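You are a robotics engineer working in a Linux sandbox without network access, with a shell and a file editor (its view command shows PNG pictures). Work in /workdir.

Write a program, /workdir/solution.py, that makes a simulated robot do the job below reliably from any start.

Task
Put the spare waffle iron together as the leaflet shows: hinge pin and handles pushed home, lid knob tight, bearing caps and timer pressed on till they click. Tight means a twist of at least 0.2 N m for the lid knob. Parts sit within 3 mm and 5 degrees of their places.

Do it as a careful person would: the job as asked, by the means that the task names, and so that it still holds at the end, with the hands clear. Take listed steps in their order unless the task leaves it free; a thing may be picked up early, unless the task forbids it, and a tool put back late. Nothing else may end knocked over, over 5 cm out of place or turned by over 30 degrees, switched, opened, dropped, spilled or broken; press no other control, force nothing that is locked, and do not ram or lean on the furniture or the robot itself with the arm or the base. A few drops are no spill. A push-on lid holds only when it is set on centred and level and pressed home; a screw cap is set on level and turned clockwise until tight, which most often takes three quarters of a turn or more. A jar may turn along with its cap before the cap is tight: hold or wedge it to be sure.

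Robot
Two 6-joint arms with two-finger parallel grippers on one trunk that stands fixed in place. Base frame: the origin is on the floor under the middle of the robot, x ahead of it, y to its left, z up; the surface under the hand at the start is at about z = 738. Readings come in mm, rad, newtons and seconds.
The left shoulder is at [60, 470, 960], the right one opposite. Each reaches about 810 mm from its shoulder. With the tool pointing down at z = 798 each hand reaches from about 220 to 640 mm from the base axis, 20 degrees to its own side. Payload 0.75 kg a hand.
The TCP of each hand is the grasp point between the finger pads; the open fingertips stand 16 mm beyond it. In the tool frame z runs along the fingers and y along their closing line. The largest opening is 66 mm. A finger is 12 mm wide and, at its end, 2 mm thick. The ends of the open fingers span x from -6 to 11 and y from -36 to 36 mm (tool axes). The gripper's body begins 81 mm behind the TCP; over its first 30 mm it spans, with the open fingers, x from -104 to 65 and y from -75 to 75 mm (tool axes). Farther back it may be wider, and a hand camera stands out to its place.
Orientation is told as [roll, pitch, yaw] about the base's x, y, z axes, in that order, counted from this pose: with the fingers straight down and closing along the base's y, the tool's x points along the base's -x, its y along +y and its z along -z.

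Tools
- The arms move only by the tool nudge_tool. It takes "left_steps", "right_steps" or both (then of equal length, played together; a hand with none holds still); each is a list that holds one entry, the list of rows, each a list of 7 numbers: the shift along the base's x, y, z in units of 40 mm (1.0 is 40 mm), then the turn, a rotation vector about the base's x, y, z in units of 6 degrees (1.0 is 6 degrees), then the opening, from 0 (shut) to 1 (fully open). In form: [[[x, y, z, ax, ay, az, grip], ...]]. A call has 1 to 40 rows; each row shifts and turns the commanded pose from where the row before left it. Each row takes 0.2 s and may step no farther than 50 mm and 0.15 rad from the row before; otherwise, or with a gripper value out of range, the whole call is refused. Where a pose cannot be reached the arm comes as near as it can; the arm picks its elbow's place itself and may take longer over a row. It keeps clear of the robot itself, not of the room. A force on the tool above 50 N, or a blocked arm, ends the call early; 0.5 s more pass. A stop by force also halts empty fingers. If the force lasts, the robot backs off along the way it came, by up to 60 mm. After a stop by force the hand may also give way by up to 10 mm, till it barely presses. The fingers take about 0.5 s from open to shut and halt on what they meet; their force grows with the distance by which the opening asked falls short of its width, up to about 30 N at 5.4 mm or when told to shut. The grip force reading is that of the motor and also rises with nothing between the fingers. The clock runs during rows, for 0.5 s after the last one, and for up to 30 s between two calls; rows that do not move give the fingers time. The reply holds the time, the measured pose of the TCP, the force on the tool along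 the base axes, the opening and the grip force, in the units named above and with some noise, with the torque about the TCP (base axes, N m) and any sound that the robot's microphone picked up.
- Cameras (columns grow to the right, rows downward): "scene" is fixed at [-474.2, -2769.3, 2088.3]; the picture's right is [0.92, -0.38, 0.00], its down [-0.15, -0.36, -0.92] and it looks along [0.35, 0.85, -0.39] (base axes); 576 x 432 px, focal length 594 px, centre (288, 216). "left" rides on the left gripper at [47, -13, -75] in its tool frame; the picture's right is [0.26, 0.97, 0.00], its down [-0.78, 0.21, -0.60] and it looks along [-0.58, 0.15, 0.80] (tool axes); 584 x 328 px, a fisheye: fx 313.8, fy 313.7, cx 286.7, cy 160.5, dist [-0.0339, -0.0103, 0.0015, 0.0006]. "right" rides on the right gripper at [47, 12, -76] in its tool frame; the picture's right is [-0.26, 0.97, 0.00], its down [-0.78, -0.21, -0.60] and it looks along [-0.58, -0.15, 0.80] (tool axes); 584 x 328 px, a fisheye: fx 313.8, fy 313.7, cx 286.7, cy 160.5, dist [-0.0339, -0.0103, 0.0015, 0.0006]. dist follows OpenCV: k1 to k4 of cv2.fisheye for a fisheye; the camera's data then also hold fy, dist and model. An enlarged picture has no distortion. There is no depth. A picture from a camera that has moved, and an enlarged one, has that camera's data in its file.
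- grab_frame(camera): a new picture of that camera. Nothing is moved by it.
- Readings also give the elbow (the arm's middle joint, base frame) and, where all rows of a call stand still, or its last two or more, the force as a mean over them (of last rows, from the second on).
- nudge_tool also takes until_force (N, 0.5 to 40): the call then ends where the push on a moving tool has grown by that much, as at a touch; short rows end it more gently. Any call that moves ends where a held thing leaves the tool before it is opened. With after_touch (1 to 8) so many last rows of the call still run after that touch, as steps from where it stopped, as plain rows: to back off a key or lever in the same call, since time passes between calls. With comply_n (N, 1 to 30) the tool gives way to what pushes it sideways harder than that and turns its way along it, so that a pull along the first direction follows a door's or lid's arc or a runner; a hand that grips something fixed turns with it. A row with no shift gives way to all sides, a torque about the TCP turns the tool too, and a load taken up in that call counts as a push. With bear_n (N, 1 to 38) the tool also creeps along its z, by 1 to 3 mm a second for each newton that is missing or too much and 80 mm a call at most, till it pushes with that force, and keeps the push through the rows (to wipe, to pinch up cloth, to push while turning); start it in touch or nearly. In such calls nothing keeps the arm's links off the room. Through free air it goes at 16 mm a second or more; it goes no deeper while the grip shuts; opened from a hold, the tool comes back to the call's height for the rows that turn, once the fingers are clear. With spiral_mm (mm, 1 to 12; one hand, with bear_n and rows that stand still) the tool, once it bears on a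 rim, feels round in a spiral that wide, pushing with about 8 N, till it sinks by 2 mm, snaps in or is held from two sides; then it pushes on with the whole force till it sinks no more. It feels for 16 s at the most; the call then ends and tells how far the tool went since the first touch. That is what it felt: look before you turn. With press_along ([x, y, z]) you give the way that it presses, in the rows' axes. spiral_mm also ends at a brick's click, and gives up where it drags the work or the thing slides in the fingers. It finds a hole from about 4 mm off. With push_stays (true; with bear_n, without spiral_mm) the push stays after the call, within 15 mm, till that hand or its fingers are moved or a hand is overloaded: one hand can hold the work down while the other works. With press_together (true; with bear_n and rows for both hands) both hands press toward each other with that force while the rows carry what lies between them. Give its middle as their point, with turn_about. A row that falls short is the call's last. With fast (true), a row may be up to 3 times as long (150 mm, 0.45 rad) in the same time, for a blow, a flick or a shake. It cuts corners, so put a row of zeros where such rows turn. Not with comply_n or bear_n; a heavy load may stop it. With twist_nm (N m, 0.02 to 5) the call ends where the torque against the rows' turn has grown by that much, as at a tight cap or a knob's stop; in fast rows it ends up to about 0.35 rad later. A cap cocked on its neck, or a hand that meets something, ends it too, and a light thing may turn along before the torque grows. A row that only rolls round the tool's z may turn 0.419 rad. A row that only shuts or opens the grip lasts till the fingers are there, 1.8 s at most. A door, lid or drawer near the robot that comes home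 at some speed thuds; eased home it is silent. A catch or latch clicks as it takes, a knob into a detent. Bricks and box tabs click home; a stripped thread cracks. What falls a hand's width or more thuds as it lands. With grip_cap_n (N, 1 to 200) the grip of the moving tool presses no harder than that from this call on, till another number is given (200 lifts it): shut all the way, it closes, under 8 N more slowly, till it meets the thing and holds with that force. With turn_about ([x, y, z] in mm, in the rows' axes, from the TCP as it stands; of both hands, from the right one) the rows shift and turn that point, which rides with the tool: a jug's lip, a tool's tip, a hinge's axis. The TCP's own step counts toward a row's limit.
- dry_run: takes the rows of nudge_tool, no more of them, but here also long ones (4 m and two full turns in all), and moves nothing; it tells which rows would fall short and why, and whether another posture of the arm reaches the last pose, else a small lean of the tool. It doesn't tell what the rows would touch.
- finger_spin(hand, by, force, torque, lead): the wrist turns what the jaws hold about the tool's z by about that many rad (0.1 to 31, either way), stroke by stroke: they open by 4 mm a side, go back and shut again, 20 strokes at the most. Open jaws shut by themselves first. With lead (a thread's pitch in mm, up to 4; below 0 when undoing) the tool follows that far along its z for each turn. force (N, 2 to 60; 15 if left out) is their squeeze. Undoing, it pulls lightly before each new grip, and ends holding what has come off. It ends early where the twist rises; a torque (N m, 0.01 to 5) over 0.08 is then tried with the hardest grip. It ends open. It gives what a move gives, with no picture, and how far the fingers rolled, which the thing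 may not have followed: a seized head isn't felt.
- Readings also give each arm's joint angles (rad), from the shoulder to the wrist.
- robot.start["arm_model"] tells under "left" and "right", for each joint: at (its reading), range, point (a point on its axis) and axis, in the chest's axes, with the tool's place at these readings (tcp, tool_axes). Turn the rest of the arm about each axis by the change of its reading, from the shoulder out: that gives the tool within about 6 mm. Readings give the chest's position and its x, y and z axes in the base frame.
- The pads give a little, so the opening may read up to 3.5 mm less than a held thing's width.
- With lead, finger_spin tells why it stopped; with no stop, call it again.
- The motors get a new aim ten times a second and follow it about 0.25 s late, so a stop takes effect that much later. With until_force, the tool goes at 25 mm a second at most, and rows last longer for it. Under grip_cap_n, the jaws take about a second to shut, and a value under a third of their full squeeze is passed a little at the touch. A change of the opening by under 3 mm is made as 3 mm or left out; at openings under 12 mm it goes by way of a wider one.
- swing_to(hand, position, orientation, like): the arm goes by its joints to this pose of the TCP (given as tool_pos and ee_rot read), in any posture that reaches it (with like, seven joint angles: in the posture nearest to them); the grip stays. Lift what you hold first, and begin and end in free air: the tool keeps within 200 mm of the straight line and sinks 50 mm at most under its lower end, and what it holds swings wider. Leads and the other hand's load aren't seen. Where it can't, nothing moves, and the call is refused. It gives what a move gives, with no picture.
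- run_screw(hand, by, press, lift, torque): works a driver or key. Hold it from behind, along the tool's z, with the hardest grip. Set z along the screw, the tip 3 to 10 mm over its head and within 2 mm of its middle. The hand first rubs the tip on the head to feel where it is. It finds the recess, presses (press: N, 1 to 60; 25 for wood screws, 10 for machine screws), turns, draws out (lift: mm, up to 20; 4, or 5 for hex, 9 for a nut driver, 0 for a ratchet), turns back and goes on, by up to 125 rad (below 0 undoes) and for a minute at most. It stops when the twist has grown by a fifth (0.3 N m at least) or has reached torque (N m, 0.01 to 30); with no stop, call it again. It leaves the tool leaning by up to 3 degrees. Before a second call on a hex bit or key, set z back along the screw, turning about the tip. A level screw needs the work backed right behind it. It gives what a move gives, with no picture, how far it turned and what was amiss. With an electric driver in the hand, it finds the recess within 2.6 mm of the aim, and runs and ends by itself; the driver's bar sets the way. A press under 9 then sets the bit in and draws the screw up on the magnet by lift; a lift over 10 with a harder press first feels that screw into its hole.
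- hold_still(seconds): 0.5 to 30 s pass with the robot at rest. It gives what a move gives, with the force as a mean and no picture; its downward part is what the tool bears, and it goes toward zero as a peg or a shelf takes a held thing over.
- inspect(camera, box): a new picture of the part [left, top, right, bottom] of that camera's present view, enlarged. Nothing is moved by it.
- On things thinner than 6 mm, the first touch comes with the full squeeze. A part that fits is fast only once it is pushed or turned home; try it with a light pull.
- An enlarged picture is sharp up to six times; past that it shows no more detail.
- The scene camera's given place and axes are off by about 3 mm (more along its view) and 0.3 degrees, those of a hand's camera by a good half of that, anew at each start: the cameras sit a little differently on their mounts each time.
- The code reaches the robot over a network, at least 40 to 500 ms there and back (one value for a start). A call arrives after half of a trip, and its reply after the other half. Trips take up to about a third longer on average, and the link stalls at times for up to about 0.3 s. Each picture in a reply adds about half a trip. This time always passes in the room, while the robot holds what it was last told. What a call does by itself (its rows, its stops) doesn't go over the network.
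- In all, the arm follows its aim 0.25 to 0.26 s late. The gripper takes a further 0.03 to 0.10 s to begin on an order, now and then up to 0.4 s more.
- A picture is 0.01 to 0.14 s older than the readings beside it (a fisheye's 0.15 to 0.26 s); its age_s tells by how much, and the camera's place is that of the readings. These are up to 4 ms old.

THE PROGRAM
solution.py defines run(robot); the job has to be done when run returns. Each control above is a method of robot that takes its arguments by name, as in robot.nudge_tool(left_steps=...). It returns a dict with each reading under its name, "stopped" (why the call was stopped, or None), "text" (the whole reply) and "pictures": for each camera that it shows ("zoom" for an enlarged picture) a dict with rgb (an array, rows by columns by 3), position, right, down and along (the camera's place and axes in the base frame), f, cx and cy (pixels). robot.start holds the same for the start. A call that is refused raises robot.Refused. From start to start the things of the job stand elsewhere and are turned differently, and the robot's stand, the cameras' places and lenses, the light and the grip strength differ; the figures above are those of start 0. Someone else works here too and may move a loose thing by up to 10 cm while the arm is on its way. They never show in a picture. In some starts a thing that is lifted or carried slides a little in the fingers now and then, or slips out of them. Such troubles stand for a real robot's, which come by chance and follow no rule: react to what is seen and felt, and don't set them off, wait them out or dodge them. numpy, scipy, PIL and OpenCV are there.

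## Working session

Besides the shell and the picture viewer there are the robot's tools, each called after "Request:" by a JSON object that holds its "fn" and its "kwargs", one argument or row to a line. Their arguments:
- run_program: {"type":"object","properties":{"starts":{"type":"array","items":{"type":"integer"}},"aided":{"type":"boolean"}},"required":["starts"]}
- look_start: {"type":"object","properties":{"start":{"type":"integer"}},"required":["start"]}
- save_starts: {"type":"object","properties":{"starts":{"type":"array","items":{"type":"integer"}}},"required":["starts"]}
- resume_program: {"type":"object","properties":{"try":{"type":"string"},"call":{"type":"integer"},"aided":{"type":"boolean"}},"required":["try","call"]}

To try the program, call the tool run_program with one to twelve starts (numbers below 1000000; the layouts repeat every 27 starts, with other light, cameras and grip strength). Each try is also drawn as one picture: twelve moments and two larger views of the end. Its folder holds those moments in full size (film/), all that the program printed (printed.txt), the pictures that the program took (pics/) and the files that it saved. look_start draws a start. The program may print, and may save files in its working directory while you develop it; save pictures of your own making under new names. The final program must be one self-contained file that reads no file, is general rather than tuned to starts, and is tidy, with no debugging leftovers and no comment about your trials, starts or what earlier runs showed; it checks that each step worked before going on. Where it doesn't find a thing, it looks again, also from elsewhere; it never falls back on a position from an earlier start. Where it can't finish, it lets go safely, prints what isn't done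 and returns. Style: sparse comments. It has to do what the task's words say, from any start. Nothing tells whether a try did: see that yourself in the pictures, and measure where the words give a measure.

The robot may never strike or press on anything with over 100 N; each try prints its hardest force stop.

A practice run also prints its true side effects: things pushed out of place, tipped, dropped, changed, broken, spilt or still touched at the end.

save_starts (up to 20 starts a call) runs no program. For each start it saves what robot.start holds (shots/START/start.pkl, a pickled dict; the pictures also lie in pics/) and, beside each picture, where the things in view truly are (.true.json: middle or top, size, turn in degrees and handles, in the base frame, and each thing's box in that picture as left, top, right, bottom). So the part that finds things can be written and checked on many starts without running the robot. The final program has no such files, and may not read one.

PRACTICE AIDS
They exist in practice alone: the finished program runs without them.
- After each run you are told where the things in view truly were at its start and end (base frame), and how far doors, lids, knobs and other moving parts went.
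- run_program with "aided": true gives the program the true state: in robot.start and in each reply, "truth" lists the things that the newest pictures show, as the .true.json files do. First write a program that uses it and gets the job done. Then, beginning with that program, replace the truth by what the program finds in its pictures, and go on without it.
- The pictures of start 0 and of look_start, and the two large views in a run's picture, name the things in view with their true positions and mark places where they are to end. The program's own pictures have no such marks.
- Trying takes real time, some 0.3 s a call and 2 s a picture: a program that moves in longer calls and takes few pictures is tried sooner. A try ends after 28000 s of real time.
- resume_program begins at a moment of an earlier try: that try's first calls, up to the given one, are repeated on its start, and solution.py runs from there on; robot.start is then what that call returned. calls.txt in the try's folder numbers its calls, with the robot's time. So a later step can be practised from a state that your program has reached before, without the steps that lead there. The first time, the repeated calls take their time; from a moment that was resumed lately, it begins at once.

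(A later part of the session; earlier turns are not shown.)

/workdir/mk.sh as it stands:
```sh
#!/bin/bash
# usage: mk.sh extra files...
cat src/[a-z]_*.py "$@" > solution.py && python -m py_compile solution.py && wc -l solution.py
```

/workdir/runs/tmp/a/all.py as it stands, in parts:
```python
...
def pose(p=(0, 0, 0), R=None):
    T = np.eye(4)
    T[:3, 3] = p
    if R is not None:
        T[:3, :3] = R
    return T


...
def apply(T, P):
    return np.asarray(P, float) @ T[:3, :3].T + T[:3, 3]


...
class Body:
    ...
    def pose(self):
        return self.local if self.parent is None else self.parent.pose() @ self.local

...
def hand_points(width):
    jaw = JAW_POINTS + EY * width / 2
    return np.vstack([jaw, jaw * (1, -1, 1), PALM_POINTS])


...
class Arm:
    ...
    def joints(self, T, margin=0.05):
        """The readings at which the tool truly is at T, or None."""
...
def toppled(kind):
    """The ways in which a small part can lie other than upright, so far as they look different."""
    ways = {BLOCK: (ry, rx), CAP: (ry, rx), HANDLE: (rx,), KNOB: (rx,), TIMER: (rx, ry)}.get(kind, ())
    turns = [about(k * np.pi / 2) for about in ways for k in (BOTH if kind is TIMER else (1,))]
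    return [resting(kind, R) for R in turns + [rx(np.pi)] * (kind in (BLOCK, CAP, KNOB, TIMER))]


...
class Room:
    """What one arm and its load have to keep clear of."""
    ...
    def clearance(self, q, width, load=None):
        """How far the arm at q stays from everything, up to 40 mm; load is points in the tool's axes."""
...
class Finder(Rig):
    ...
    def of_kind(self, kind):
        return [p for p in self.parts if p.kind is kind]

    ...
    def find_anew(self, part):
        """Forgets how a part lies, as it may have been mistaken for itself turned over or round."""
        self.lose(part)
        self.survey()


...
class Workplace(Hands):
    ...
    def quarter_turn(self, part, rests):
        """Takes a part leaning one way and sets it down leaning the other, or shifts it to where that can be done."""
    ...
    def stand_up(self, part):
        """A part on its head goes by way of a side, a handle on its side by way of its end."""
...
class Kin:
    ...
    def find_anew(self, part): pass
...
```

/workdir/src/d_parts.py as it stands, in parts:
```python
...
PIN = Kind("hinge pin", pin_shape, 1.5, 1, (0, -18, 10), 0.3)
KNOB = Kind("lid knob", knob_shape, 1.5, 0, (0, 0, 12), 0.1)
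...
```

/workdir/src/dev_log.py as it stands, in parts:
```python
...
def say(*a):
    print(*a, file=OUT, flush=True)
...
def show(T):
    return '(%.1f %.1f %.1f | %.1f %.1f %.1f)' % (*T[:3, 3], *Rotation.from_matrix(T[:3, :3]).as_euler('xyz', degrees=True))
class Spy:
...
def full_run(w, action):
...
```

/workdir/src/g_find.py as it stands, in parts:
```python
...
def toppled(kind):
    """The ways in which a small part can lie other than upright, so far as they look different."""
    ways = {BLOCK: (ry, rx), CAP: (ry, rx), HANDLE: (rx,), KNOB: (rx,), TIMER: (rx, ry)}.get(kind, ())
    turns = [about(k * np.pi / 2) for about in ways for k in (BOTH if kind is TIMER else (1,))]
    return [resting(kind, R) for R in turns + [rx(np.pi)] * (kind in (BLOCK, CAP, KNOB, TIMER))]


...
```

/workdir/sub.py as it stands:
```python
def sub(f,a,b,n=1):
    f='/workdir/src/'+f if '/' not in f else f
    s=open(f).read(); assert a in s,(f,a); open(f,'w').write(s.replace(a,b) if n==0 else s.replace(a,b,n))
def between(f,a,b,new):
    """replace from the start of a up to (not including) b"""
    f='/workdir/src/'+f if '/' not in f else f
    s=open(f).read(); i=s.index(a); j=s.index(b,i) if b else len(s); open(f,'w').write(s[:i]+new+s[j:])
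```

```bash
cd /workdir && cat src/l_pair.py
```

```text
# ---------------------------------------------------------------- parts that take both hands

OVER = 56
BOTH_GRIPS = {HOUSING: (grips_at((-116, 0, 40), EY, 55, play=5.5), grips_at((232, 0, 22), EY, 14.6, play=10)),
              EARED: ([g for g in every_grip(EARED) if apply(g.T, PAD)[1] > 35],
                      [g for g in every_grip(EARED) if apply(g.T, PAD)[1] < -100])}


def passing(poses, step):
    """The poses on a way through the given ones."""
    found = []
    for A, B in zip(poses, poses[1:]):
        far, turned = gap(A, B)
        n = int(max(far, 300 * turned) / step) + 1
        found += [blend(A, B, (k + 1) / n) for k in range(n)]
    return found


def level_with(T, B):
    return shifted(T, (B - T)[2, 3] * EZ)


class Pair(Fitter):
    def plan_both(self, seat, start, rooms=None):
        """The handiest (cost, left grip, right grip) to bring a part from start to its seat, or None."""
        rooms = rooms or [Room(self, arm, False, [seat.part]) for arm in self.arms]
        way = [start, level_with(start, seat.pose(OVER))]
        way += passing([way[1], seat.pose(OVER)], 110) + [seat.pose(seat.short)]
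        options = []
        for arm, room, grips in list(zip(self.arms, rooms, BOTH_GRIPS[seat.kind]))[::-1]:
            options.insert(0, [])
            rated = [(g.cost + self.worst_stance(arm, [T @ g.T for T in way], seat.kind.weight / 2), g) for g in grips]
            for cost, g in sorted(rated, key=lambda r: r[0]):
                if cost < np.inf and len(options[0]) < 5 and arm.joints(start @ g.T @ pose(-55 * EZ)) is not None:
                    spare = [room.clearance(arm.joints(T @ g.T), g.opening) for T in (start, seat.pose(seat.short + 3))]
                    if min(spare) > 0.5:
                        options[0].append((cost + max(0, 9 - spare[0]) / 12, g, apply(g.T, hand_points(g.opening))))
            if not options[0]:
                return None
        pairs = [(a + b, left, right) for a, left, P in options[0] for b, right, Q in options[1]
                 if nearest(cKDTree(P), Q, 50).min() > 48]
        return min(pairs, key=lambda p: p[0], default=None)

    def better_places(self, seat, places):
        """Those poses on the table from which both hands take a part clearly more easily than from where it lies."""
        if seat.part.parent is not self.table:
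            return []
        now = self.plan_both(seat, seat.part.pose())
        rooms = [Room(self, arm, False, [seat.part] + self.loose_small()) for arm in self.arms]
        plans = [(self.plan_both(seat, self.table.pose() @ T, rooms), T) for T in places]
        better = [(plan[0], T) for plan, T in plans if plan and (not now or plan[0] < now[0] - 0.6)]
        return sorted(better, key=lambda p: p[0])

    def stage_housing(self, seat):
        places = self.better_places(seat, [T for _, T in sorted(self.housing_places(), key=lambda p: p[0])[:72:3]])
        if places:
            self.move_large(self.housing, self.left, places)

    def free_way(self, part, goal, room):
        """Stops by which a flat part gets over the table to goal, or None."""
        start, dice, rim = part.pose(), self.belief.dice, part.kind.coarse
        rim = rim[np.linalg.norm(rim[:, :2], axis=1) > 84]
        spare = lambda stops: nearest(room.things, [apply(T, rim) for T in passing([start] + stops, 15)], 22).min(1)
        best = np.inf, [shifted(blend(start, goal, k / 4), (0, 40, 0)) for k in (1, 2, 3)] + [goal]
        for k in range(450):
            stops, step = list(best[1]), dice.randn(4) * (40, 40, 0, 0.4) * dice.rand()
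            stops[k % 3] = stops[k % 3] @ flat(*step)
            best = min(best, (np.sum(1 + np.maximum(0, 22 - spare(stops)) ** 3 / 80), stops), key=lambda b: b[0])
        return best[1] if spare(best[1]).min() > max(3, 8 - 2 * self.tries) else None

    def plan_slide(self, part, goal, room):
        """A grip and the stops by which the left hand draws a part over the table to goal, or None."""
        arm, start = self.left, part.pose()
        stops = self.free_way(part, min(alike(part.kind, goal), key=lambda T: gap(T, start)[1]), room)
        poses = [start] + passing([start] + (stops or []), 25)
        rated = [(g.cost + self.worst_stance(arm, [start @ g.T @ pose(-55 * EZ)] + [T @ g.T for T in poses]), g)
                 for g in every_grip(part.kind) if stops]
        for cost, grip in sorted(rated, key=lambda r: r[0]):
            if cost < np.inf and all(room.clearance(arm.joints(T @ grip.T), grip.opening) > 3 for T in poses):
                return grip, stops
        return None

    def slide(self, arm, part, grip, stops):
        self.reach_for(arm, part, grip)
        self.grasp(arm, part, grip)
        arm.borne, arm.borne_at, arm.touching = part.kind.weight / 4, PAD, None
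        try:
            for T in passing([part.pose()] + stops, 90):
                self.glide(arm, shifted(T, 5 * EZ) @ inv(part.local), 8)
            arm.touching = self.table
            self.advance(arm, lambda: stops[-1] @ inv(part.local), -EZ, 4.0, 2.0)
        finally:
            local = self.laid_like(part, UPRIGHT)
            self.let_go(arm, self.table, local, lying(local, 2.0, 2.0))
        self.sight(arm, part)

    def stage_eared(self, seat):
        """Draws the grid to the frame's front left corner, where the right hand gets at one of its ears."""
        part, corner = seat.part, apply(self.frame.local, (-270, -20, 0))
        places = [T for turn in (25, 40, 55) for _, T in sorted(
            self.spots(part, [flat(0, 0, 0, turn * DEG)], 14, self.loose_small()),
            key=lambda spot: np.linalg.norm(spot[1][:3, 3] - corner))[:40:4]]
        self.face_right(part)
        room = Room(self, self.left, False, [part] + self.loose_small())
        for _, T in self.better_places(seat, places):
            if plan := self.plan_slide(part, self.table.pose() @ T, room):
                swept = [apply(B, EARED.coarse) for B in passing([part.pose()] + plan[1], 25)]
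                self.clear_spot(np.vstack(swept + [apply(T, 1.25 * EARED.coarse)]))
                self.slide(self.left, part, *plan)
                return self.face_right(part)

    def face_right(self, part):
        """Both ears are alike; the one that the right hand takes counts as the front one."""
        if part.pose()[:2, 1] @ (1, 0.5) < 0:
            part.put(part.parent, part.local @ flat(0, 0, 0, np.pi), spread(1.5, 1.5, 0.5, 0.3, 0.3, 1.5))

    def holders(self, part):
        return [arm for arm in self.arms if arm.held is part and arm.has_hold()]

    def carry(self, part, goals, step):
        """Moves a part through some poses with the hands that hold it."""
        arms, now, helper = self.holders(part), part.pose(), self.other(part.parent)
        poses = passing([now] + goals, step)
        paths = {arm: [arm.joints(T @ inv(now) @ arm.pose(), 0.0) for T in poses] for arm in arms}
        if any(q is None for path in paths.values() for q in path):
            raise Trouble(f"the hands do not reach with the {part.kind.name}")
        pad = lambda arm: apply(inv(part.pose()) @ arm.pose(), PAD)
        pivot, was = pad(part.parent), pad(helper)
        if not self.send({arm: arm.rows(path) + arm.still(2) for arm, path in paths.items()}):
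            raise Trouble(f"the hands were stopped with the {part.kind.name}")
        for arm in arms:
            if arm.touching is None:
                arm.learn()
        if helper in arms:
            turn = np.cross(unit(was - pivot), unit(pad(helper) - pivot))
            part.local = part.local @ pose(pivot, rot(turn)) @ pose(-pivot)

    def study_by_both(self, part, much=1.0):
        if len(self.holders(part)) < 2:
            raise Trouble(f"the {part.kind.name} slipped out")
        pivot = pose(apply(inv(part.local), PAD))
        doubt = lambda k: part.loosen(seen_from(pivot, spread(0.8, 0.6, 0.8, 1.0, 0.5, 0.3) * k * k))
        doubt(much)
        for arm in self.arms:
            view = self.picture(arm)
            self.search(view, [part], doubt)
            self.measure_work(view)

    def lower_by_both(self, seat):
        part = seat.part
        for k in range(4):
            for out in (12, 5, 3):
                self.study_by_both(part)
                self.carry(part, [seat.pose(seat.depth + out)], 4)
            for arm in self.arms:
                arm.touching = seat.base
            for out in [*range(seat.depth, int(seat.short) - 1, -3)] + [-2] * (not seat.short):
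                sway = [shifted(seat.pose(out + 2), 0.8 * k * seat.across(a)) for a in range(7) if k and out > 3]
                self.carry(part, sway + [seat.pose(out)], 2)
            self.unsettle()
            self.study_by_both(part)
            self.report(seat)
            if seat.out() < 1.5 * seat.short + 2.5 and seat.turned() < 4:
                return
            self.carry(part, [seat.pose(seat.depth + 12)], 4)
            for arm in self.arms:
                arm.touching = None
        raise Trouble(f"the {part.kind.name} does not go in")

    def share_load(self, part):
        levers = [np.linalg.norm(apply(part.pose(), part.kind.centre) - arm.pose()[:3, 3]) for arm in self.arms]
        for arm, lever in zip(self.arms, levers[::-1]):
            arm.held, arm.slipped, arm.touching = part, False, None
            arm.borne, arm.borne_at = part.kind.weight * lever / sum(levers), PAD

    def bring_by_both(self, seat, lead):
        """Lifts a part over the posts and lowers it into its seat; lead is the hand with the firmer grip."""
        part, start = seat.part, (seat.part.parent, seat.part.local)
        plan = self.plan_both(seat, part.pose())
        if plan is None:
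            raise Trouble(f"the hands do not both get at the {part.kind.name}")
        for arm, arm.hold in zip(self.arms, plan[1:]):
            self.reach_for(arm, part, arm.hold)
        for arm in self.arms:
            arm.grip = 0.0
        self.send({arm: arm.still(5) for arm in self.arms})
        part.put(lead, inv(lead.pose()) @ part.pose(), spread(1, 1, 0.5, 1, 0.5, 0.5))
        self.share_load(part)
        try:
            if len(self.holders(part)) < 2:
                raise Trouble(f"the fingers missed the {part.kind.name}")
            self.carry(part, [shifted(part.pose(), 25 * EZ)], 5)
            self.study_by_both(part, 2)
            self.carry(part, [level_with(start[0].pose() @ start[1], seat.pose(OVER)), seat.pose(OVER)], 11)
            self.lower_by_both(seat)
        except Trouble:
            self.bring_down(seat, start)
            raise

    def bring_down(self, seat, start):
        """Ends a carry that has gone wrong: back at its start if that can be, else where the part is."""
        part, ends = seat.part, [start, (seat.base, seat.local)]
        holders, over_start = self.holders(part), level_with(start[0].pose() @ start[1], seat.pose(OVER))
        below = [end for end in ends if np.linalg.norm((end[0].pose() @ end[1] - part.pose())[:2, 3]) < 20]
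        end = None
        try:
            if len(holders) == 1:
                part.put(holders[0], inv(holders[0].pose()) @ part.pose(), spread(1, 1, 1, 1, 1, 1))
                self.leave(self.other(holders[0]))
                if not below:
                    self.catch_again(part, holders[0])
            if len(self.holders(part)) == 2 and not (below and below[0] is start):
                self.carry(part, [level_with(part.pose(), over_start), over_start], 8)
                below = [start]
            if holders:
                self.carry(part, [below[0][0].pose() @ below[0][1]], 5)
                end = below[0]
        finally:
            if end is None:
                for arm in self.holders(part):
                    low = shifted(self.table.pose(), 30 * EZ)
                    self.advance(arm, lambda: level_with(arm.pose(), low), -EZ, 3.0, step=8.0)
            self.release_by_both(part, *(end or (self.table, self.laid_like(part, UPRIGHT))))
            if end is None:
                self.lose(part)
                self.dropped.append(part.kind)

    def catch_again(self, part, holder):
        """Takes hold again of the end that has slipped from one hand, and lifts it as it was."""
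        arm, level, held, fits = self.other(holder), part.pose(), part.local, []
        holder.touching = part
        views = [self.picture(eye) for eye in self.arms]
        for angle in np.arange(-48, 49, 4) * DEG:
            local = pose(PAD, ry(angle)) @ pose(-PAD) @ held
            cov = seen_from(inv(local) @ pose(PAD), spread(2, 1, 2, 2, 2.5, 2))
            part.put(holder, local, cov)
            if part.centre()[2] < apply(level, part.shape.middle)[2] + 1:
                found = [self.expect(view, part).best(self.belief.dice) for view in views]
                fits.append((sum(max(0, f.worth() - 0.35) * min(f.shown, 120) for f in found), local, cov))
        part.put(holder, *max(fits, key=lambda f: f[0])[1:])
        if not any([self.measure(view, part) for view in views]):
            raise Trouble(f"the {part.kind.name} hangs out of sight")
        _, arm.hold = self.handiest([arm], part, BOTH_GRIPS[part.kind][self.arms.index(arm)], [level])
        self.reach_for(arm, part, arm.hold)
        self.set_grip(arm, 0)
        self.share_load(part)
        if not arm.has_hold():
            raise Trouble(f"the fingers missed the {part.kind.name}")
        self.carry(part, [level], 5)

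    def leave(self, arm):
        arm.held, arm.borne = None, 0.0
        self.relax(arm)
        self.draw_back(arm, arm.hold.opening)

    def release_by_both(self, part, base, local):
        arms = [arm for arm in self.arms if arm.held is part]
        part.put(base, local, spread(2, 2, 2, 2, 1, 1))
        part.fitted = base is not self.table
        for arm in arms:
            arm.borne, arm.held, arm.touching = 0.0, None, part
        self.relax(*arms)
        for arm in arms:
            arm.grip = arm.hold.opening / 66
        self.send({arm: arm.still(4) for arm in arms})
        for arm in arms:
            self.draw_back(arm, arm.hold.opening)
```

```bash
cd /workdir && sleep 570; cat tmp/kin_a.txt tmp/kin_b.txt | cut -c1-330
```

```text
 mv hou mv hou   both housi [378. 319.] -115 1.0 (-116, 20, 30, 9.7) (232, 20, 10, 10.7)   both eared [373. 177.] -44 3.2 (-53, 40, 17, 10.8) (0, 30, 2, 10.5)0 15 ok calls 840 pics 231 cpu 82 [ 388.22 -134.31]
 mv hou mv hou   both housi [365. 284.] -115 0.8 (-116, 10, 32, 10.2) (232, 10, 8, 10.4)   both eared [403. 164.] -66 4.0 (-28, 40, 17, 11.3) (0, 30, 6, 11.2)2 15 ok calls 789 pics 219 cpu 87 [ 369.38 -130.  ]
 mv hou   trouble drip pan the drip pan is too far out to be lifted
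Trying again: the drip pan is too far out to be lifted.
   both housi [428. 276.] -121 1.1 (-116, 30, 32, 10.0) (232, 20, 14, 10.3)   both eared [428. 146.] -50 3.0 (-64, 40, 18, 10.9) (0, 30, 7, 10.4)4 15 ok calls 811 pics 225 cpu 69 [ 424.02 -130.  ]
 mv hou   both housi [413. 274.] -123 1.0 (-116, 20, 32, 10.1) (232, 20, 14, 10.2)   both eared [419. 144.] -52 2.9 (-64, 40, 18, 10.7) (0, 30, 7, 10.4)   drag handle 145.0
6 15 ok calls 791 pics 219 cpu 70 [ 395.08 -131.9 ]
 mv lid mv hou   both housi [445. 268.] -133 1.0 (-116, 20, 32, 9.8) (232, 20, 11, 10.6)   both eared [416. 161.] -70 4.5 (-28, 40, 17, 11.4) (0, 30, 6, 11.4)   trouble bossed grid the bossed grid is too far out to be lifted
Trying again: the bossed grid is too far out to be lifted.
8 15 ok calls 794 pics 221 cpu 86 [ 366.41 -130.  ]
 mv hou   both housi [419. 260.] -126 1.0 (-116, 10, 32, 10.2) (232, 20, 8, 10.1)   both eared [391. 189.] -48 3.2 (-53, 40, 18, 10.6) (0, 30, 6, 11.0)10 15 ok calls 777 pics 216 cpu 81 [ 388.2  -124.16]
 mv hou   both housi [394. 279.] -119 1.4 (-116, 20, 32, 9.7) (232, 30, 7, 9.7)   both eared [366. 208.] -33 3.5 (-53, 40, 17, 10.7) (0, 30, 1, 10.7)12 15 ok calls 765 pics 215 cpu 81 [ 384.06 -130.  ]
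 mv hou   both housi [383. 281.] -116 0.9 (-116, 20, 32, 10.0) (232, 10, 14, 10.5)   both eared [385. 141.] -45 2.9 (-41, 40, 17, 11.3) (0, 20, 7, 10.3)   drag handle 120.0
1 15 ok calls 811 pics 223 cpu 75 [ 405.12 -136.11]
 mv hou   both housi [404. 275.] -121 1.0 (-116, 20, 32, 10.0) (232, 20, 14, 10.1)   both eared [414. 145.] -50 2.8 (-64, 40, 18, 10.7) (0, 30, 6, 10.3)3 15 ok calls 775 pics 217 cpu 77 [ 399.87 -130.  ]
 mv hou   trouble drip pan the drip pan is too far out to be lifted
Trying again: the drip pan is too far out to be lifted.
   both housi [470. 277.] -123 1.3 (-116, 30, 31, 10.4) (232, 20, 11, 10.7)   both eared [455. 147.] -52 3.5 (-64, 40, 17, 11.3) (0, 30, 7, 10.7)   trouble bossed grid the bossed grid is too far out to be lifted
Trying again: the bossed grid is too far out to be lifted.
5 15 ok calls 814 pics 221 cpu 74 [ 441.3  -132.49]
 mv lid mv hou   both housi [417. 310.] -126 1.4 (-116, 10, 32, 10.2) (232, 20, 11, 10.9)   both eared [360. 217.] -33 3.0 (-53, 40, 17, 10.7) (0, 30, 5, 11.0)7 15 ok calls 802 pics 224 cpu 85 [ 378.42 -130.  ]
 mv lid mv hou mv hou   both housi [418. 302.] -126 1.2 (-116, 10, 32, 10.2) (232, 20, 10, 10.8)   both eared [370. 206.] -40 3.1 (-53, 40, 17, 10.7) (0, 30, 6, 10.9)9 15 ok calls 816 pics 228 cpu 82 [ 358.88 -130.  ]
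 mv lid mv hou mv hou   both housi [423. 273.] -128 1.1 (-116, 10, 32, 10.2) (232, 20, 7, 10.4)   both eared [385. 208.] -42 3.5 (-53, 40, 17, 10.7) (0, 30, 3, 11.1)11 15 ok calls 819 pics 228 cpu 89 [ 353.58 -130.  ]
 mv lid mv hou mv hou   both housi [398. 274.] -123 1.1 (-116, 10, 32, 10.2) (232, 10, 7, 10.6)   both eared [376. 181.] -45 3.4 (-53, 40, 17, 10.7) (0, 30, 1, 10.7)13 15 ok calls 826 pics 229 cpu 82 [ 385.12 -130.  ]
```

```bash
cd /workdir && sleep 520; cat tmp/kin_a.txt tmp/kin_b.txt | grep -v "^Trying" | sed 's/both housi.*both eared/ /; s/trouble [a-z]* [a-z]* the//g' | cut -c1-200 | grep -E "(^|\))(1[4-9]|2[0-9]) 15|trouble|too far" ; cat tmp/kin_new.txt | tail -3 | cut -c1-200
```

```text
 mv hou    drip pan is too far out to be lifted
 mv lid mv hou     [416. 161.] -70 4.5 (-28, 40, 17, 11.4) (0, 30, 6, 11.4)    bossed grid is too far out to be lifted
 mv hou     [374. 196.] -42 3.2 (-53, 40, 17, 10.7) (0, 30, 4, 10.8)14 15 ok calls 822 pics 227 cpu 73 [ 353.58 -130.  ]
 mv hou     [432. 160.] -69 4.8 (-28, 40, 17, 11.6) (0, 30, 6, 11.4)    bossed grid is too far out to be lifted
16 15 ok calls 781 pics 217 cpu 65 [ 378.05 -130.  ]
 mv hou     [378. 216.] -40 3.2 (-53, 40, 17, 10.7) (0, 30, 6, 11.2)18 15 ok calls 786 pics 219 cpu 83 [ 358.63 -132.84]
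 mv lid mv hou     [413. 152.] -74 4.4 (-28, 40, 17, 11.3) (0, 30, 6, 11.4)20 15 ok calls 806 pics 223 cpu 73 [ 349.21 -125.79]
 mv hou     [385. 149.] -51 2.9 (-53, 40, 18, 10.6) (0, 30, 6, 10.3)22 15 ok calls 786 pics 219 cpu 69 [ 376.12 -130.  ]
 mv hou     [375. 151.] -44 2.9 (-53, 40, 17, 10.8) (0, 30, 6, 10.1)24 15 ok calls 775 pics 217 cpu 80 [ 400.51 -130.  ]
 mv hou     [421. 152.] -50 2.9 (-64, 40, 18, 10.7) (0, 30, 7, 10.5)26 15 ok calls 794 pics 222 cpu 83 [ 406.82 -130.  ]
 mv hou    drip pan is too far out to be lifted
     [455. 147.] -52 3.5 (-64, 40, 17, 11.3) (0, 30, 7, 10.7)    bossed grid is too far out to be lifted
 mv hou     [383. 209.] -37 3.6 (-64, 40, 17, 10.5) (0, 30, 1, 10.9)15 15 ok calls 784 pics 220 cpu 78 [ 376.83 -130.  ]
 mv hou     [365. 209.] -34 3.5 (-64, 30, 17, 10.9) (0, 30, 1, 10.8)17 15 ok calls 790 pics 222 cpu 74 [ 377.03 -130.  ]
 mv hou     [420. 147.] -46 3.0 (-64, 40, 17, 11.1) (0, 30, 7, 10.3)19 15 ok calls 839 pics 230 cpu 83 [ 435.26 -130.  ]
 mv hou     [382. 200.] -41 3.6 (-53, 40, 17, 10.7) (0, 30, 1, 10.9)    bossed grid is too far out to be lifted
21 15 ok calls 821 pics 226 cpu 87 [ 355.67 -135.39]
 mv hou mv hou     [348. 187.] -34 3.3 (-41, 40, 17, 11.0) (0, 20, 1, 10.7)23 15 ok calls 824 pics 228 cpu 86 [ 374.62 -130.  ]
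 mv hou     [428. 178.] -52 3.6 (-64, 40, 18, 10.6) (0, 30, 4, 11.0)    bossed grid is too far out to be lifted
25 15 ok calls 764 pics 215 cpu 70 [ 392.74 -130.  ]
5 attempt do_step do_step fit_pan lay_on install fetch relay shift_to take take lift slide_nearer attempt do_step do_step fit_bossed reach_across take take lift slide_nearer |      put r 660 tilt 40 e
21 attempt do_step do_step fit_bossed reach_across take take lift slide_nearer |      put r 561 tilt 30 effort 10.7
25 attempt do_step do_step fit_bossed reach_across take take lift slide_nearer |      put r 624 tilt 40 effort 11.8
```

```bash
cd /workdir && cat > tmp/p.py <<'EOF'
from sub import *
sub('l_pair.py','''        rooms = rooms or [Room(self, arm, False, [seat.part]) for arm in self.arms]
''','''        least, rooms = 0.5 if rooms else -2.0, rooms or [Room(self, arm, False, [seat.part]) for arm in self.arms]
''')
sub('l_pair.py','''                    spare = [room.clearance(arm.joints(T @ g.T), g.opening) for T in (start, seat.pose(seat.short + 3))]
                    if min(spare) > 0.5:
                        options[0].append((cost + max(0, 9 - spare[0]) / 12, g, apply(g.T, hand_points(g.opening))))
''','''                    first, last = (room.clearance(arm.joints(T @ g.T), g.opening)
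                                   for T in (start, seat.pose(seat.short + 3)))
                    if first > least and last > 0.5:
                        cost += max(0, 9 - first) / 12 + max(0, 3 - first) / 4
                        options[0].append((cost, g, apply(g.T, hand_points(g.opening))))
''')
sub('g_find.py','HANDLE: (rx,), KNOB: (rx,),','HANDLE: (rx,), PIN: (rx,), KNOB: (rx,),')
EOF
PYTHONPATH=. python tmp/p.py; sed -n '126,177p' src/dev_log.py; sed -n '22,153p' src/g_find.py; grep -n "def pin_shape" -A12 src/d_parts.py; ls exp*.py
```

```text
class Full(Logged, Job):
    def look_at(self, arm, at, d):
        say('=== look', arm.hand, at.round(), 'turn', self.turn, 'c%d cpu %.0f' % (self.robot.n, time.process_time()), [k.name for k in self.missing()])
        super().look_at(arm, at, d)
    def lose(self, part):
        say('LOST c%d' % self.robot.n, part.kind.name); return super().lose(part)
    def steps(self):
        st = super().steps()
        if not hasattr(self, 'seats'): self.seats = [s for _, s in st]
        return [(f, s) for (f, _), s in zip(st, self.seats)]
    def attempt(self, action, most):
        say('#### attempt done=%d' % self.done, (ORDER + (FRAME,))[self.done].name if self.frame.fitted else 'table', 'c%d t%.0f cpu%.0f' % (self.robot.n, self.reply['time'], time.process_time()))
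        save_state(self, 's%d' % self.done if self.frame.fitted else 'table')
        return super().attempt(action, most)
    def go_on(self):
        if not self.frame.fitted: self.attempt(self.prepare, 8)
        steps = self.steps(); self.assemble(steps[self.done:]); self.check_over(steps)
def judge(w):
    """the true state against the seats"""
    w.robot.grab_frame(camera='scene')
    F = [T for k, T, t in w.robot.truth if k is FRAME][0]; ideal = {}
    for s in getattr(w, 'seats', []):
        B = (F if s.base is w.frame else ideal[s.base.kind]) @ (flat(0, 0, 106) if s.kind is HOUSING else flat(0, 0, s.local[2, 3]) if s.kind in (BOSSED, KNOB) else s.local); ideal[s.kind] = B
        _, T, t = min([t for t in w.robot.truth if t[0] is s.kind], key=lambda t: gap(t[1], B)[0])
        D = inv(B) @ T
        say('JUDGE %-14s %s yaw %.1f height %.1f tilt %d' % (s.kind.name, apply(D, s.kind.shape.middle) - s.kind.shape.middle, wrap(yaw_of(D), 2 * np.pi / (s.kind.turns or 9999)) / DEG, t['foot_top_z'][1] - t['foot_top_z'][0], t['tilt']))
def full_run(w, action):
    import traceback
    try:
        action(); say('FINISHED')
    except Exception:
        traceback.print_exc(file=OUT); say('FAILED')
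    try:
        w.stand_back(); judge(w)
    except Exception:
        traceback.print_exc(file=OUT)
    finish(w)
def run_steps(w, first, last):
    w.frame.fitted = True
    if not hasattr(w, 'seats'): w.seats = [s for _, s in w.steps()]
    for k, (step, _) in enumerate(w.steps()):
        if first <= k <= last:
            say('#### step', k, step.__name__, 'c%d t%.0f cpu%.0f' % (w.robot.n, w.reply['time'], time.process_time()))
            w.do_step(step, w.seats[k]); save_state(w, 's%d' % (k + 1))
def patch(w):
    for k, v in dict(clicks=0, pops=0, lost=[], turn=0, leads=[], handled=[]).items(): w.__dict__.setdefault(k, v)
    for p in w.parts:
        for k, v in dict(trust=3, sense=1, rested=p.local).items(): p.__dict__.setdefault(k, v)
    if not hasattr(w, 'probe'): w.probe = Part(w.belief, KNOB, w.table, np.eye(4), np.zeros((6, 6)))
    for arm in w.arms:
        arm.eased = arm.watched = None; arm.slipped = False
        if not hasattr(arm, 'borne'): arm.borne, arm.borne_at = 0.0, np.zeros(3)
def colours(view):
    """How much each pixel is red, blue, dark, green, or none of these."""
    if not hasattr(view, "colours"):
        rgb = cv2.GaussianBlur(view.rgb.astype(np.float32), (0, 0), 1.0)
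        light = rgb.mean(2)
        r, g, b = np.moveaxis(rgb + 8, 2, 0)
        bright = np.percentile(light[view.free], 85) if view.free.any() else 200
        red, blue, green = (np.clip(v, 0, 1) for v in (
            ((r - g) / r - 0.25) / 0.12, ((b - r) / b - 0.25) / 0.15, ((g - r) / g - 0.12) / 0.1 * (g > b)))
        vivid = np.maximum(red, blue)
        dark = np.clip((0.68 - light / bright) / 0.15, 0, 1) * (1 - vivid)
        view.colours = np.array([red, blue, dark, green, (1 - vivid) * (1 - dark)], np.float32)
    return view.colours


def paint(kind, P):
    """The colour of points on a part, or -1 where it tells nothing."""
    x, y, z = P.T
    if kind is FRAME:
        return np.where((abs(x - 140) < 20) & (abs(y + 72) < 18), RED, DARK)
    if kind is PIN:
        return np.where(y < -17, RED, -1)
    if kind is TIMER:
        top = np.where((abs(x) < 16) & (abs(y - 6.5) < 6), GREEN, np.where(np.hypot(x, y + 9.4) < 3.5, RED, -1))
        return np.where(z > 18, np.where((abs(x) > 8) & (y < -4), PLAIN, top), PLAIN)
    return np.full(len(P), {BLOCK: BLUE, HANDLE: RED, CAP: DARK, KNOB: DARK, EARED: DARK, BOSSED: DARK}.get(kind, -1))


def some(rows, most):
    return rows[np.random.RandomState(0).permutation(len(rows))[:most]]


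def tint(view, kind, C):
    """How well the colours in a view agree with a part at C."""
    P = some(kind.skin, 1500)
    uv = view.cam.pixels(apply(C, P))
    shown = view.inside(uv) & ~kind.shape.hides(P, inv(C)[:3, 3], -1.5)
    height = apply(view.arm.eye.pose() @ C, P)[:, 2]
    shown &= (paint(kind, P) != PLAIN) | (height > height.max() - 4)
    colour, (u, v) = paint(kind, P)[shown], uv[shown].round().astype(int).T
    agree = [min(1.0, colours(view)[c, v, u][colour == c].mean() * (3 if c == GREEN else 1))
             for c in np.unique(colour) if c >= 0 and (colour == c).sum() > 3]
    return np.mean(agree) if agree else 1.0


class Stencil:
    """What a part that rests in a given way shows from above: rows of x, y, level, direction or colour, weight."""

    def __init__(self, kind, rest):
        s, above = kind.shape, apply(inv(rest), (0, 0, 5000))
        X, seen, outline = s.facing(above)
        P, D = apply(rest, X), s.D @ rest[:3, :3].T
        keep = seen & (np.abs(D[:, 2]) < 0.3) & ~s.hides(X, above)
        keep &= (np.maximum(s.A @ rest[2, :3], s.B @ rest[2, :3]) > 0.5) & (P[:, 2] > 3)
        level = lambda z: np.round(z / 6) * 6
        edges = np.c_[P[:, :2], level(P[:, 2]), np.arctan2(D[:, 1], D[:, 0]), 1.0 + outline]
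        self.edges = some(edges[keep], 110)
        self.edges[:, 4] /= self.edges[:, 4].sum()
        P, colour = apply(rest, kind.skin), paint(kind, kind.skin)
        keep = (colour >= 0) & ~s.hides(kind.skin, above, -0.8)
        groups = [some(np.c_[P[:, :2], level(P[:, 2]), colour][keep & (colour == c)], 16) for c in set(colour[keep])]
        self.spots = np.vstack([np.zeros((0, 5))] + [np.c_[g, np.full(len(g), 0.6 / len(g) / len(groups))]
                                                     for g in groups])
        self.reach = np.linalg.norm(self.edges[:, :2], axis=1).max()


class Sweep:
    """Slides a stencil over a view that is laid out on the table, within a rectangle of it."""

    def __init__(self, view, C, stencil, low, high, free):
        self.view, self.C, self.stencil, self.free = view, C, stencil, free
        self.cell = np.clip(stencil.reach / 28, 1.5, 4.0)
        self.pad = int(stencil.reach / self.cell) + 6
        self.count = np.maximum(((high - low) / self.cell).astype(int), 1)
        self.origin = low - self.pad * self.cell
        self.grid = np.moveaxis(np.indices(self.count + 2 * self.pad), 0, -1) * self.cell + self.origin
        scale = view.cam.f[0] / np.linalg.norm(apply(C, (*(low + high) / 2, 0)))
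        self.blur = 2 if scale * self.cell < 2.8 else 4 if scale * self.cell < 5.5 else 7
        self.levels, self.layers = {}, {}

    def layer(self, z, direction=None, colour=None):
        if z not in self.levels:
            P = apply(self.C, np.dstack([self.grid, np.full(self.grid.shape[:2], z)]))
            uv = self.view.cam.pixels(P)
            ok = self.view.inside(uv) & (P[..., 2] > 30)
            u, v = np.moveaxis(np.where(ok[..., None], uv + 0.5, 0).astype(int), -1, 0)
            self.levels[z] = u, v, (ok & self.free[v, u]).astype(np.float32), np.gradient(uv, axis=(0, 1))
        u, v, ok, (along_x, along_y) = self.levels[z]
        key = z, direction, colour
        if key not in self.layers:
            if colour is None:
                t = along_x * np.cos(direction * np.pi / 16) + along_y * np.sin(direction * np.pi / 16)
                k = np.round(np.arctan2(t[..., 0], -t[..., 1]) / np.pi * BINS).astype(int) % BINS
                self.layers[key] = self.view.edge_maps(self.blur)[k, v, u] * ok
            else:
                self.layers[key] = (colours(self.view)[colour, v, u] - 0.5) * ok
        return self.layers[key], ok

    def scores(self, yaw, first, count):
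        total, shown = np.zeros((2, *count), np.float32)
        R = rz(yaw)[:2, :2] / self.cell
        for rows in (self.stencil.edges, self.stencil.spots):
            places = np.round(rows[:, :2] @ R.T).astype(int) + self.pad + first
            for (i, j), (z, what, weight) in zip(places.tolist(), rows[:, 2:].tolist()):
                if rows is self.stencil.edges:
                    layer, ok = self.layer(z, direction=round((what + yaw) / np.pi * 16) % 16)
                    shown += weight * ok[i:i + count[0], j:j + count[1]]
                else:
                    layer, ok = self.layer(z, colour=int(what))
                total += weight * layer[i:i + count[0], j:j + count[1]]
        return total / np.maximum(shown, 0.75) - (shown < 0.45)

    def places(self, turns, most):
        """The likeliest places, each as its score and a few poses."""
        step = self.cell / self.stencil.reach
        yaws = np.arange(0, 2 * np.pi / turns, max(2 * step, 6 * DEG)) if turns else np.zeros(1)
        stack = np.array([self.scores(yaw, 0, self.count) for yaw in yaws])
        best, found = stack.max(0), []
        while len(found) < most and best.max() > 0.12:
            at = np.array(np.unravel_index(best.argmax(), best.shape))
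            by_yaw, poses = stack[(slice(None), *(slice(max(a - 2, 0), a + 3) for a in at))].max((1, 2)), []
            for _ in range(2 if turns else 1):
                coarse = yaws[by_yaw.argmax()]
                by_yaw[np.abs(wrap(yaws - coarse, 2 * np.pi / max(turns, 1))) < 0.5] = -9
                fine = coarse + (np.arange(-3, 4) * 1.5 * DEG if turns else np.zeros(1))
                near = np.array([self.scores(yaw, at - 3, (7, 7)) for yaw in fine])
                k, i, j = np.unravel_index(near.argmax(), near.shape)
                poses.append((near.max(), flat(*self.grid[tuple(at + self.pad - 3 + (i, j))], 0, fine[k])))
            top = max(score for score, _ in poses)
            found.append((top, [T for score, T in poses if score > 0.7 * top]))
            best[np.linalg.norm(np.moveaxis(np.indices(best.shape), 0, -1) - at, axis=2) * self.cell < 28] = -9
        return found
124:def pin_shape(s):
125-    s.box(pm(10), (-45, -15), (0, 20), r=2)
126-    s.rod(4, (-15, 44.5), (10, 0), "y")
127-    s.ring(4, 44.5, (1, 0), (0, 1), centre=(10, 0), axis="y", r=0.5)
128-
129-
130-def knob_shape(s):
131-    s.rod(15, (6.2, 18.6))
132-    s.ring(15, 18.6, (1, 0), (1, 1))
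133-    s.ring(13.3, 21, (1, 1), (0, 1))
134-    s.ring(15, 6.2, (1, 0), (1, -1))
135-    s.solid(drum(13.3, (6, 21)))
136-    s.rod(8.8, (0, 6))
exp1.py
exp10.py
exp11.py
exp12.py
exp13.py
exp14.py
exp15.py
exp16.py
exp17.py
exp18.py
exp19.py
exp2.py
exp20.py
exp3.py
exp4.py
exp5.py
exp6.py
exp7.py
exp8.py
exp9.py
```

```bash
cd /workdir && cat > exp21.py <<'EOF'

class Early(Full):
    def prepare(self):
        pin = self.of_kind(PIN)[0]
        if not getattr(self, 'stood', False):
            self.quarter_turn(pin, toppled(PIN)); self.stood = True
            say('STOOD', show(pin.pose()))
            self.find_anew(pin)
            say('FOUND', show(pin.pose()))
        self.stand_up(pin)
        say('LAID', show(pin.pose()))
    def assemble(self, steps):
        pass
    def check_over(self, steps):
        pass
def run(robot):
    w = Early(Spy(robot)); w.moves = []
    full_run(w, w.work)
EOF
./mk.sh src/dev_log.py exp21.py
```

```text
3806 solution.py
```

Request:
{"fn": "run_program", "kwargs": {
  "starts": [0,21,46],
  "aided": true
}}

```text
start 0: the program ran to its end; ended at 318 s after 161 calls; force stops 0; side effects: none; picture: runs/057_start0/film.png
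truly, at the start (base frame, mm): waffle iron frame middle [591.0, -113.0, 790.0], turned -84.0 degrees; drip pan middle [762.0, -538.0, 754.0], turned -130.0 degrees; bearing block middle [337.0, -168.0, 758.0], turned -98.0 degrees; bearing block middle [457.0, -282.0, 758.0], turned 61.0 degrees; iron housing middle [337.0, 285.0, 762.0], turned 95.0 degrees; eared waffle grid middle [585.0, 185.0, 750.0], turned -87.0 degrees; bossed waffle grid middle [655.0, 442.0, 767.0], turned -12.0 degrees; iron lid middle [451.0, -560.0, 761.0], turned -77.0 degrees; hinge pin middle [332.0, -307.0, 748.0], turned -157.0 degrees; iron handle middle [393.0, -88.0, 748.0], turned -22.0 degrees; iron handle middle [699.0, -331.0, 748.0], turned -7.0 degrees; bearing cap middle [373.0, 3.0, 756.0], turned -58.0 degrees; bearing cap middle [272.0, -40.0, 756.0], turned 150.0 degrees; lid knob middle [310.0, -112.0, 748.0], turned -140.0 degrees; clip-on timer middle [423.0, -191.0, 748.0], turned -64.0 degrees
truly, at the end (base frame, mm): waffle iron frame middle [591.0, -113.0, 790.0], turned -84.0 degrees; drip pan middle [762.0, -538.0, 754.0], turned -130.0 degrees; bearing block middle [337.0, -168.0, 758.0], turned -98.0 degrees; bearing block middle [457.0, -282.0, 758.0], turned 61.0 degrees; iron housing middle [337.0, 285.0, 762.0], turned 95.0 degrees; eared waffle grid middle [585.0, 185.0, 750.0], turned -87.0 degrees; bossed waffle grid middle [655.0, 442.0, 767.0], turned -12.0 degrees; iron lid middle [451.0, -560.0, 761.0], turned -77.0 degrees; hinge pin middle [395.0, -672.0, 748.0], turned -144.0 degrees; iron handle middle [393.0, -88.0, 748.0], turned -22.0 degrees; iron handle middle [699.0, -331.0, 748.0], turned -7.0 degrees; bearing cap middle [373.0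, 3.0, 756.0], turned -58.0 degrees; bearing cap middle [272.0, -40.0, 756.0], turned 150.0 degrees; lid knob middle [310.0, -112.0, 748.0], turned -140.0 degrees; clip-on timer middle [423.0, -191.0, 748.0], turned -64.0 degrees

start 21: the program ran to its end; ended at 339 s after 163 calls; force stops 0; side effects: none; picture: runs/057_start21/film.png
truly, at the start (base frame, mm): waffle iron frame middle [607.0, -197.0, 789.0], turned -96.0 degrees; drip pan middle [664.0, -625.0, 753.0], turned -178.0 degrees; bearing block middle [298.0, -60.0, 757.0], turned 121.0 degrees; bearing block middle [329.0, -298.0, 757.0], turned -100.0 degrees; iron housing middle [412.0, 197.0, 762.0], turned -93.0 degrees; eared waffle grid middle [639.0, 113.0, 750.0], turned -95.0 degrees; bossed waffle grid middle [716.0, 320.0, 766.0], turned 104.0 degrees; iron lid middle [326.0, -590.0, 760.0], turned -98.0 degrees; hinge pin middle [429.0, -105.0, 747.0], turned 15.0 degrees; iron handle middle [420.0, -350.0, 747.0], turned -170.0 degrees; iron handle middle [526.0, -467.0, 747.0], turned 164.0 degrees; bearing cap middle [436.0, -207.0, 755.0], turned 80.0 degrees; bearing cap middle [350.0, -167.0, 755.0], turned -69.0 degrees; lid knob middle [263.0, -115.0, 748.0], turned 38.0 degrees; clip-on timer middle [445.0, -281.0, 747.0], turned -84.0 degrees
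truly, at the end (base frame, mm): waffle iron frame middle [607.0, -197.0, 789.0], turned -96.0 degrees; drip pan middle [664.0, -625.0, 753.0], turned -178.0 degrees; bearing block middle [298.0, -60.0, 757.0], turned 121.0 degrees; bearing block middle [329.0, -298.0, 757.0], turned -100.0 degrees; iron housing middle [412.0, 197.0, 762.0], turned -93.0 degrees; eared waffle grid middle [639.0, 113.0, 750.0], turned -95.0 degrees; bossed waffle grid middle [716.0, 320.0, 766.0], turned 104.0 degrees; iron lid middle [326.0, -590.0, 760.0], turned -98.0 degrees; hinge pin middle [463.0, -36.0, 747.0], turned -97.0 degrees; iron handle middle [420.0, -350.0, 747.0], turned -170.0 degrees; iron handle middle [526.0, -467.0, 747.0], turned 164.0 degrees; bearing cap middle [436.0, -207.0, 755.0], turned 80.0 degrees; bearing cap middle [350.0, -167.0, 755.0], turned -69.0 degrees; lid knob middle [263.0, -115.0, 748.0], turned 38.0 degrees; clip-on timer middle [445.0, -281.0, 747.0], turned -84.0 degrees
truly, parts that move: high chair tray turns from 0 (shut) to 95 (open) degrees: -0 at the start, -0 to -0 on the way, -0 at the end

start 46: the program ran to its end; ended at 309 s after 142 calls; force stops 0; side effects: none; picture: runs/057_start46/film.png
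truly, at the start (base frame, mm): waffle iron frame middle [680.0, -195.0, 796.0], turned -86.0 degrees; drip pan middle [760.0, -642.0, 760.0], turned -115.0 degrees; bearing block middle [437.0, -152.0, 764.0], turned 159.0 degrees; bearing block middle [476.0, -312.0, 764.0], turned 89.0 degrees; iron housing middle [407.0, 137.0, 769.0], turned -84.0 degrees; eared waffle grid middle [665.0, 93.0, 757.0], turned -88.0 degrees; bossed waffle grid middle [733.0, 333.0, 773.0], turned -69.0 degrees; iron lid middle [480.0, -598.0, 767.0], turned -89.0 degrees; hinge pin middle [645.0, -455.0, 754.0], turned -28.0 degrees; iron handle middle [548.0, -303.0, 754.0], turned -95.0 degrees; iron handle middle [509.0, -215.0, 754.0], turned -153.0 degrees; bearing cap middle [531.0, -126.0, 762.0], turned 4.0 degrees; bearing cap middle [405.0, -277.0, 762.0], turned 162.0 degrees; lid knob middle [486.0, -363.0, 755.0], turned -97.0 degrees; clip-on timer middle [755.0, -457.0, 754.0], turned -169.0 degrees
truly, at the end (base frame, mm): waffle iron frame middle [680.0, -195.0, 796.0], turned -86.0 degrees; drip pan middle [760.0, -642.0, 760.0], turned -115.0 degrees; bearing block middle [437.0, -152.0, 764.0], turned 159.0 degrees; bearing block middle [476.0, -312.0, 764.0], turned 89.0 degrees; iron housing middle [407.0, 137.0, 769.0], turned -84.0 degrees; eared waffle grid middle [665.0, 93.0, 757.0], turned -88.0 degrees; bossed waffle grid middle [733.0, 333.0, 773.0], turned -69.0 degrees; iron lid middle [480.0, -598.0, 767.0], turned -89.0 degrees; hinge pin middle [423.0, -720.0, 754.0], turned -172.0 degrees; iron handle middle [548.0, -303.0, 754.0], turned -95.0 degrees; iron handle middle [509.0, -215.0, 754.0], turned -153.0 degrees; bearing cap middle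 [531.0, -126.0, 762.0], turned 4.0 degrees; bearing cap middle [405.0, -277.0, 762.0], turned 162.0 degrees; lid knob middle [486.0, -363.0, 755.0], turned -97.0 degrees; clip-on timer middle [755.0, -457.0, 754.0], turned -169.0 degrees
Trying again: no way to stand the hinge pin up.
Trying again: no way to stand the hinge pin up.
Trying again: no way to stand the hinge pin up.
Trying again: no way to stand the hinge pin up.
Trying again: no way to stand the hinge pin up.
```

```bash
cd /workdir; for s in 0 21 46; do echo == $s; sed -n '/#### attempt/,$p' runs/057_start$s/out.txt | grep "STOOD\|FOUND\|LAID\|try v\|== take\|TROUBLE\|FINI\|FAIL" | cut -c1-170; done
```

```text
== 0
== take hinge pin right c79 r 317 tilt 50 slant 0
STOOD (376.4 -697.1 782.1 | 90.0 0.0 67.9)
      try v105 hinge pin     r0.37 no   m0.52 n145 s 6.9 tint 0.36 sh[0.58 0.99 1.   0.6 ] f[0.76 0.41 0.43 0.54] at [ 305. -628.]  true hinge pin 108 mm 122 deg
      try v111 hinge pin     r0.40 no   m0.40 n107 s 0.1 tint 1.00 sh[0.   0.69 1.   0.11] f[0.   0.27 0.43 0.2 ] at [ 332. -801.]  true hinge pin 121 mm 31 deg
      try v115 hinge pin     r0.46 no   m0.46 n 90 s 0.3 tint 1.00 sh[0.   0.24 1.   0.  ] f[0.   0.48 0.45 0.  ] at [ 619. -776.]  true hinge pin 244 mm 31 deg
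      try v127 hinge pin     r0.90 GOOD m0.76 n166 s 1.7 tint 0.84 sh[1. 1. 1. 1.] f[0.81 0.76 0.71 0.85] at [ 379. -697.]  true hinge pin 10 mm -3 deg
      try v127 hinge pin     r0.87 GOOD m0.76 n166 s 1.7 tint 0.84 sh[1. 1. 1. 1.] f[0.81 0.76 0.71 0.81] at [ 393. -692.]  true hinge pin 4 mm -93 deg
FOUND (379.0 -695.9 781.9 | 90.0 -0.0 62.2)
== take hinge pin right c130 r 410 tilt 40 slant 0
      try v157 hinge pin     r0.78 GOOD m0.73 n201 s 1.1 tint 0.85 sh[1. 1. 1. 1.] f[0.6  0.69 0.75 0.65] at [ 394. -677.]  true hinge pin 6 mm 0 deg
LAID (394.2 -677.7 737.1 | -0.0 0.0 -143.3)
FINISHED
== 21
== take hinge pin left c75 r 706 tilt 50 slant 0
STOOD (538.0 364.5 782.9 | 90.0 0.0 141.7)
      try v104 hinge pin     r0.33 no   m0.38 n153 s 1.2 tint 0.75 sh[1. 1. 1. 1.] f[0.35 0.57 0.31 0.39] at [853. 489.]  true bossed grid 217 mm -177 deg
      try v106 hinge pin     r0.88 GOOD m0.77 n167 s 1.3 tint 0.87 sh[1. 1. 1. 1.] f[0.78 0.71 0.84 0.79] at [537. 378.]  true hinge pin 20 mm -85 deg
      try v106 hinge pin     r0.85 GOOD m0.77 n167 s 1.2 tint 0.79 sh[1. 1. 1. 1.] f[0.78 0.71 0.84 0.73] at [540. 364.]  true hinge pin 11 mm 5 deg
FOUND (537.0 377.6 781.8 | 90.0 0.0 58.3)
== take hinge pin left c109 r 499 tilt 0 slant 0
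== take hinge pin left c133 r 488 tilt 40 slant 0
      try v158 hinge pin     r0.72 GOOD m0.71 n203 s 0.7 tint 1.00 sh[1. 1. 1. 1.] f[0.62 0.53 0.81 0.52] at [461. -31.]  true hinge pin 6 mm 90 deg
LAID (461.5 -31.6 736.4 | -0.0 -0.0 -6.2)
FINISHED
== 46
TROUBLE c105 Trouble('no way to stand the hinge pin up') | prepare quarter_turn
TROUBLE c105 Trouble('no way to stand the hinge pin up') | prepare quarter_turn
TROUBLE c105 Trouble('no way to stand the hinge pin up') | prepare quarter_turn
TROUBLE c105 Trouble('no way to stand the hinge pin up') | prepare quarter_turn
TROUBLE c105 Trouble('no way to stand the hinge pin up') | prepare quarter_turn
== take hinge pin right c105 r 571 tilt 0 slant 0
STOOD (421.3 -720.2 743.3 | -0.0 -0.0 -172.9)
      try v134 hinge pin     r0.72 GOOD m0.65 n203 s 0.7 tint 1.00 sh[1. 1. 1. 1.] f[0.4  0.75 0.68 0.67] at [ 422. -721.]  true hinge pin 1 mm -1 deg
      try v137 hinge pin     r0.69 GOOD m0.65 n202 s 2.5 tint 1.00 sh[1. 1. 1. 1.] f[0.47 0.75 0.61 0.61] at [ 422. -721.]  true hinge pin 1 mm -1 deg
FOUND (421.4 -721.3 743.5 | 0.0 -0.0 -173.2)
LAID (421.4 -721.3 743.5 | 0.0 -0.0 -173.2)
FINISHED
```

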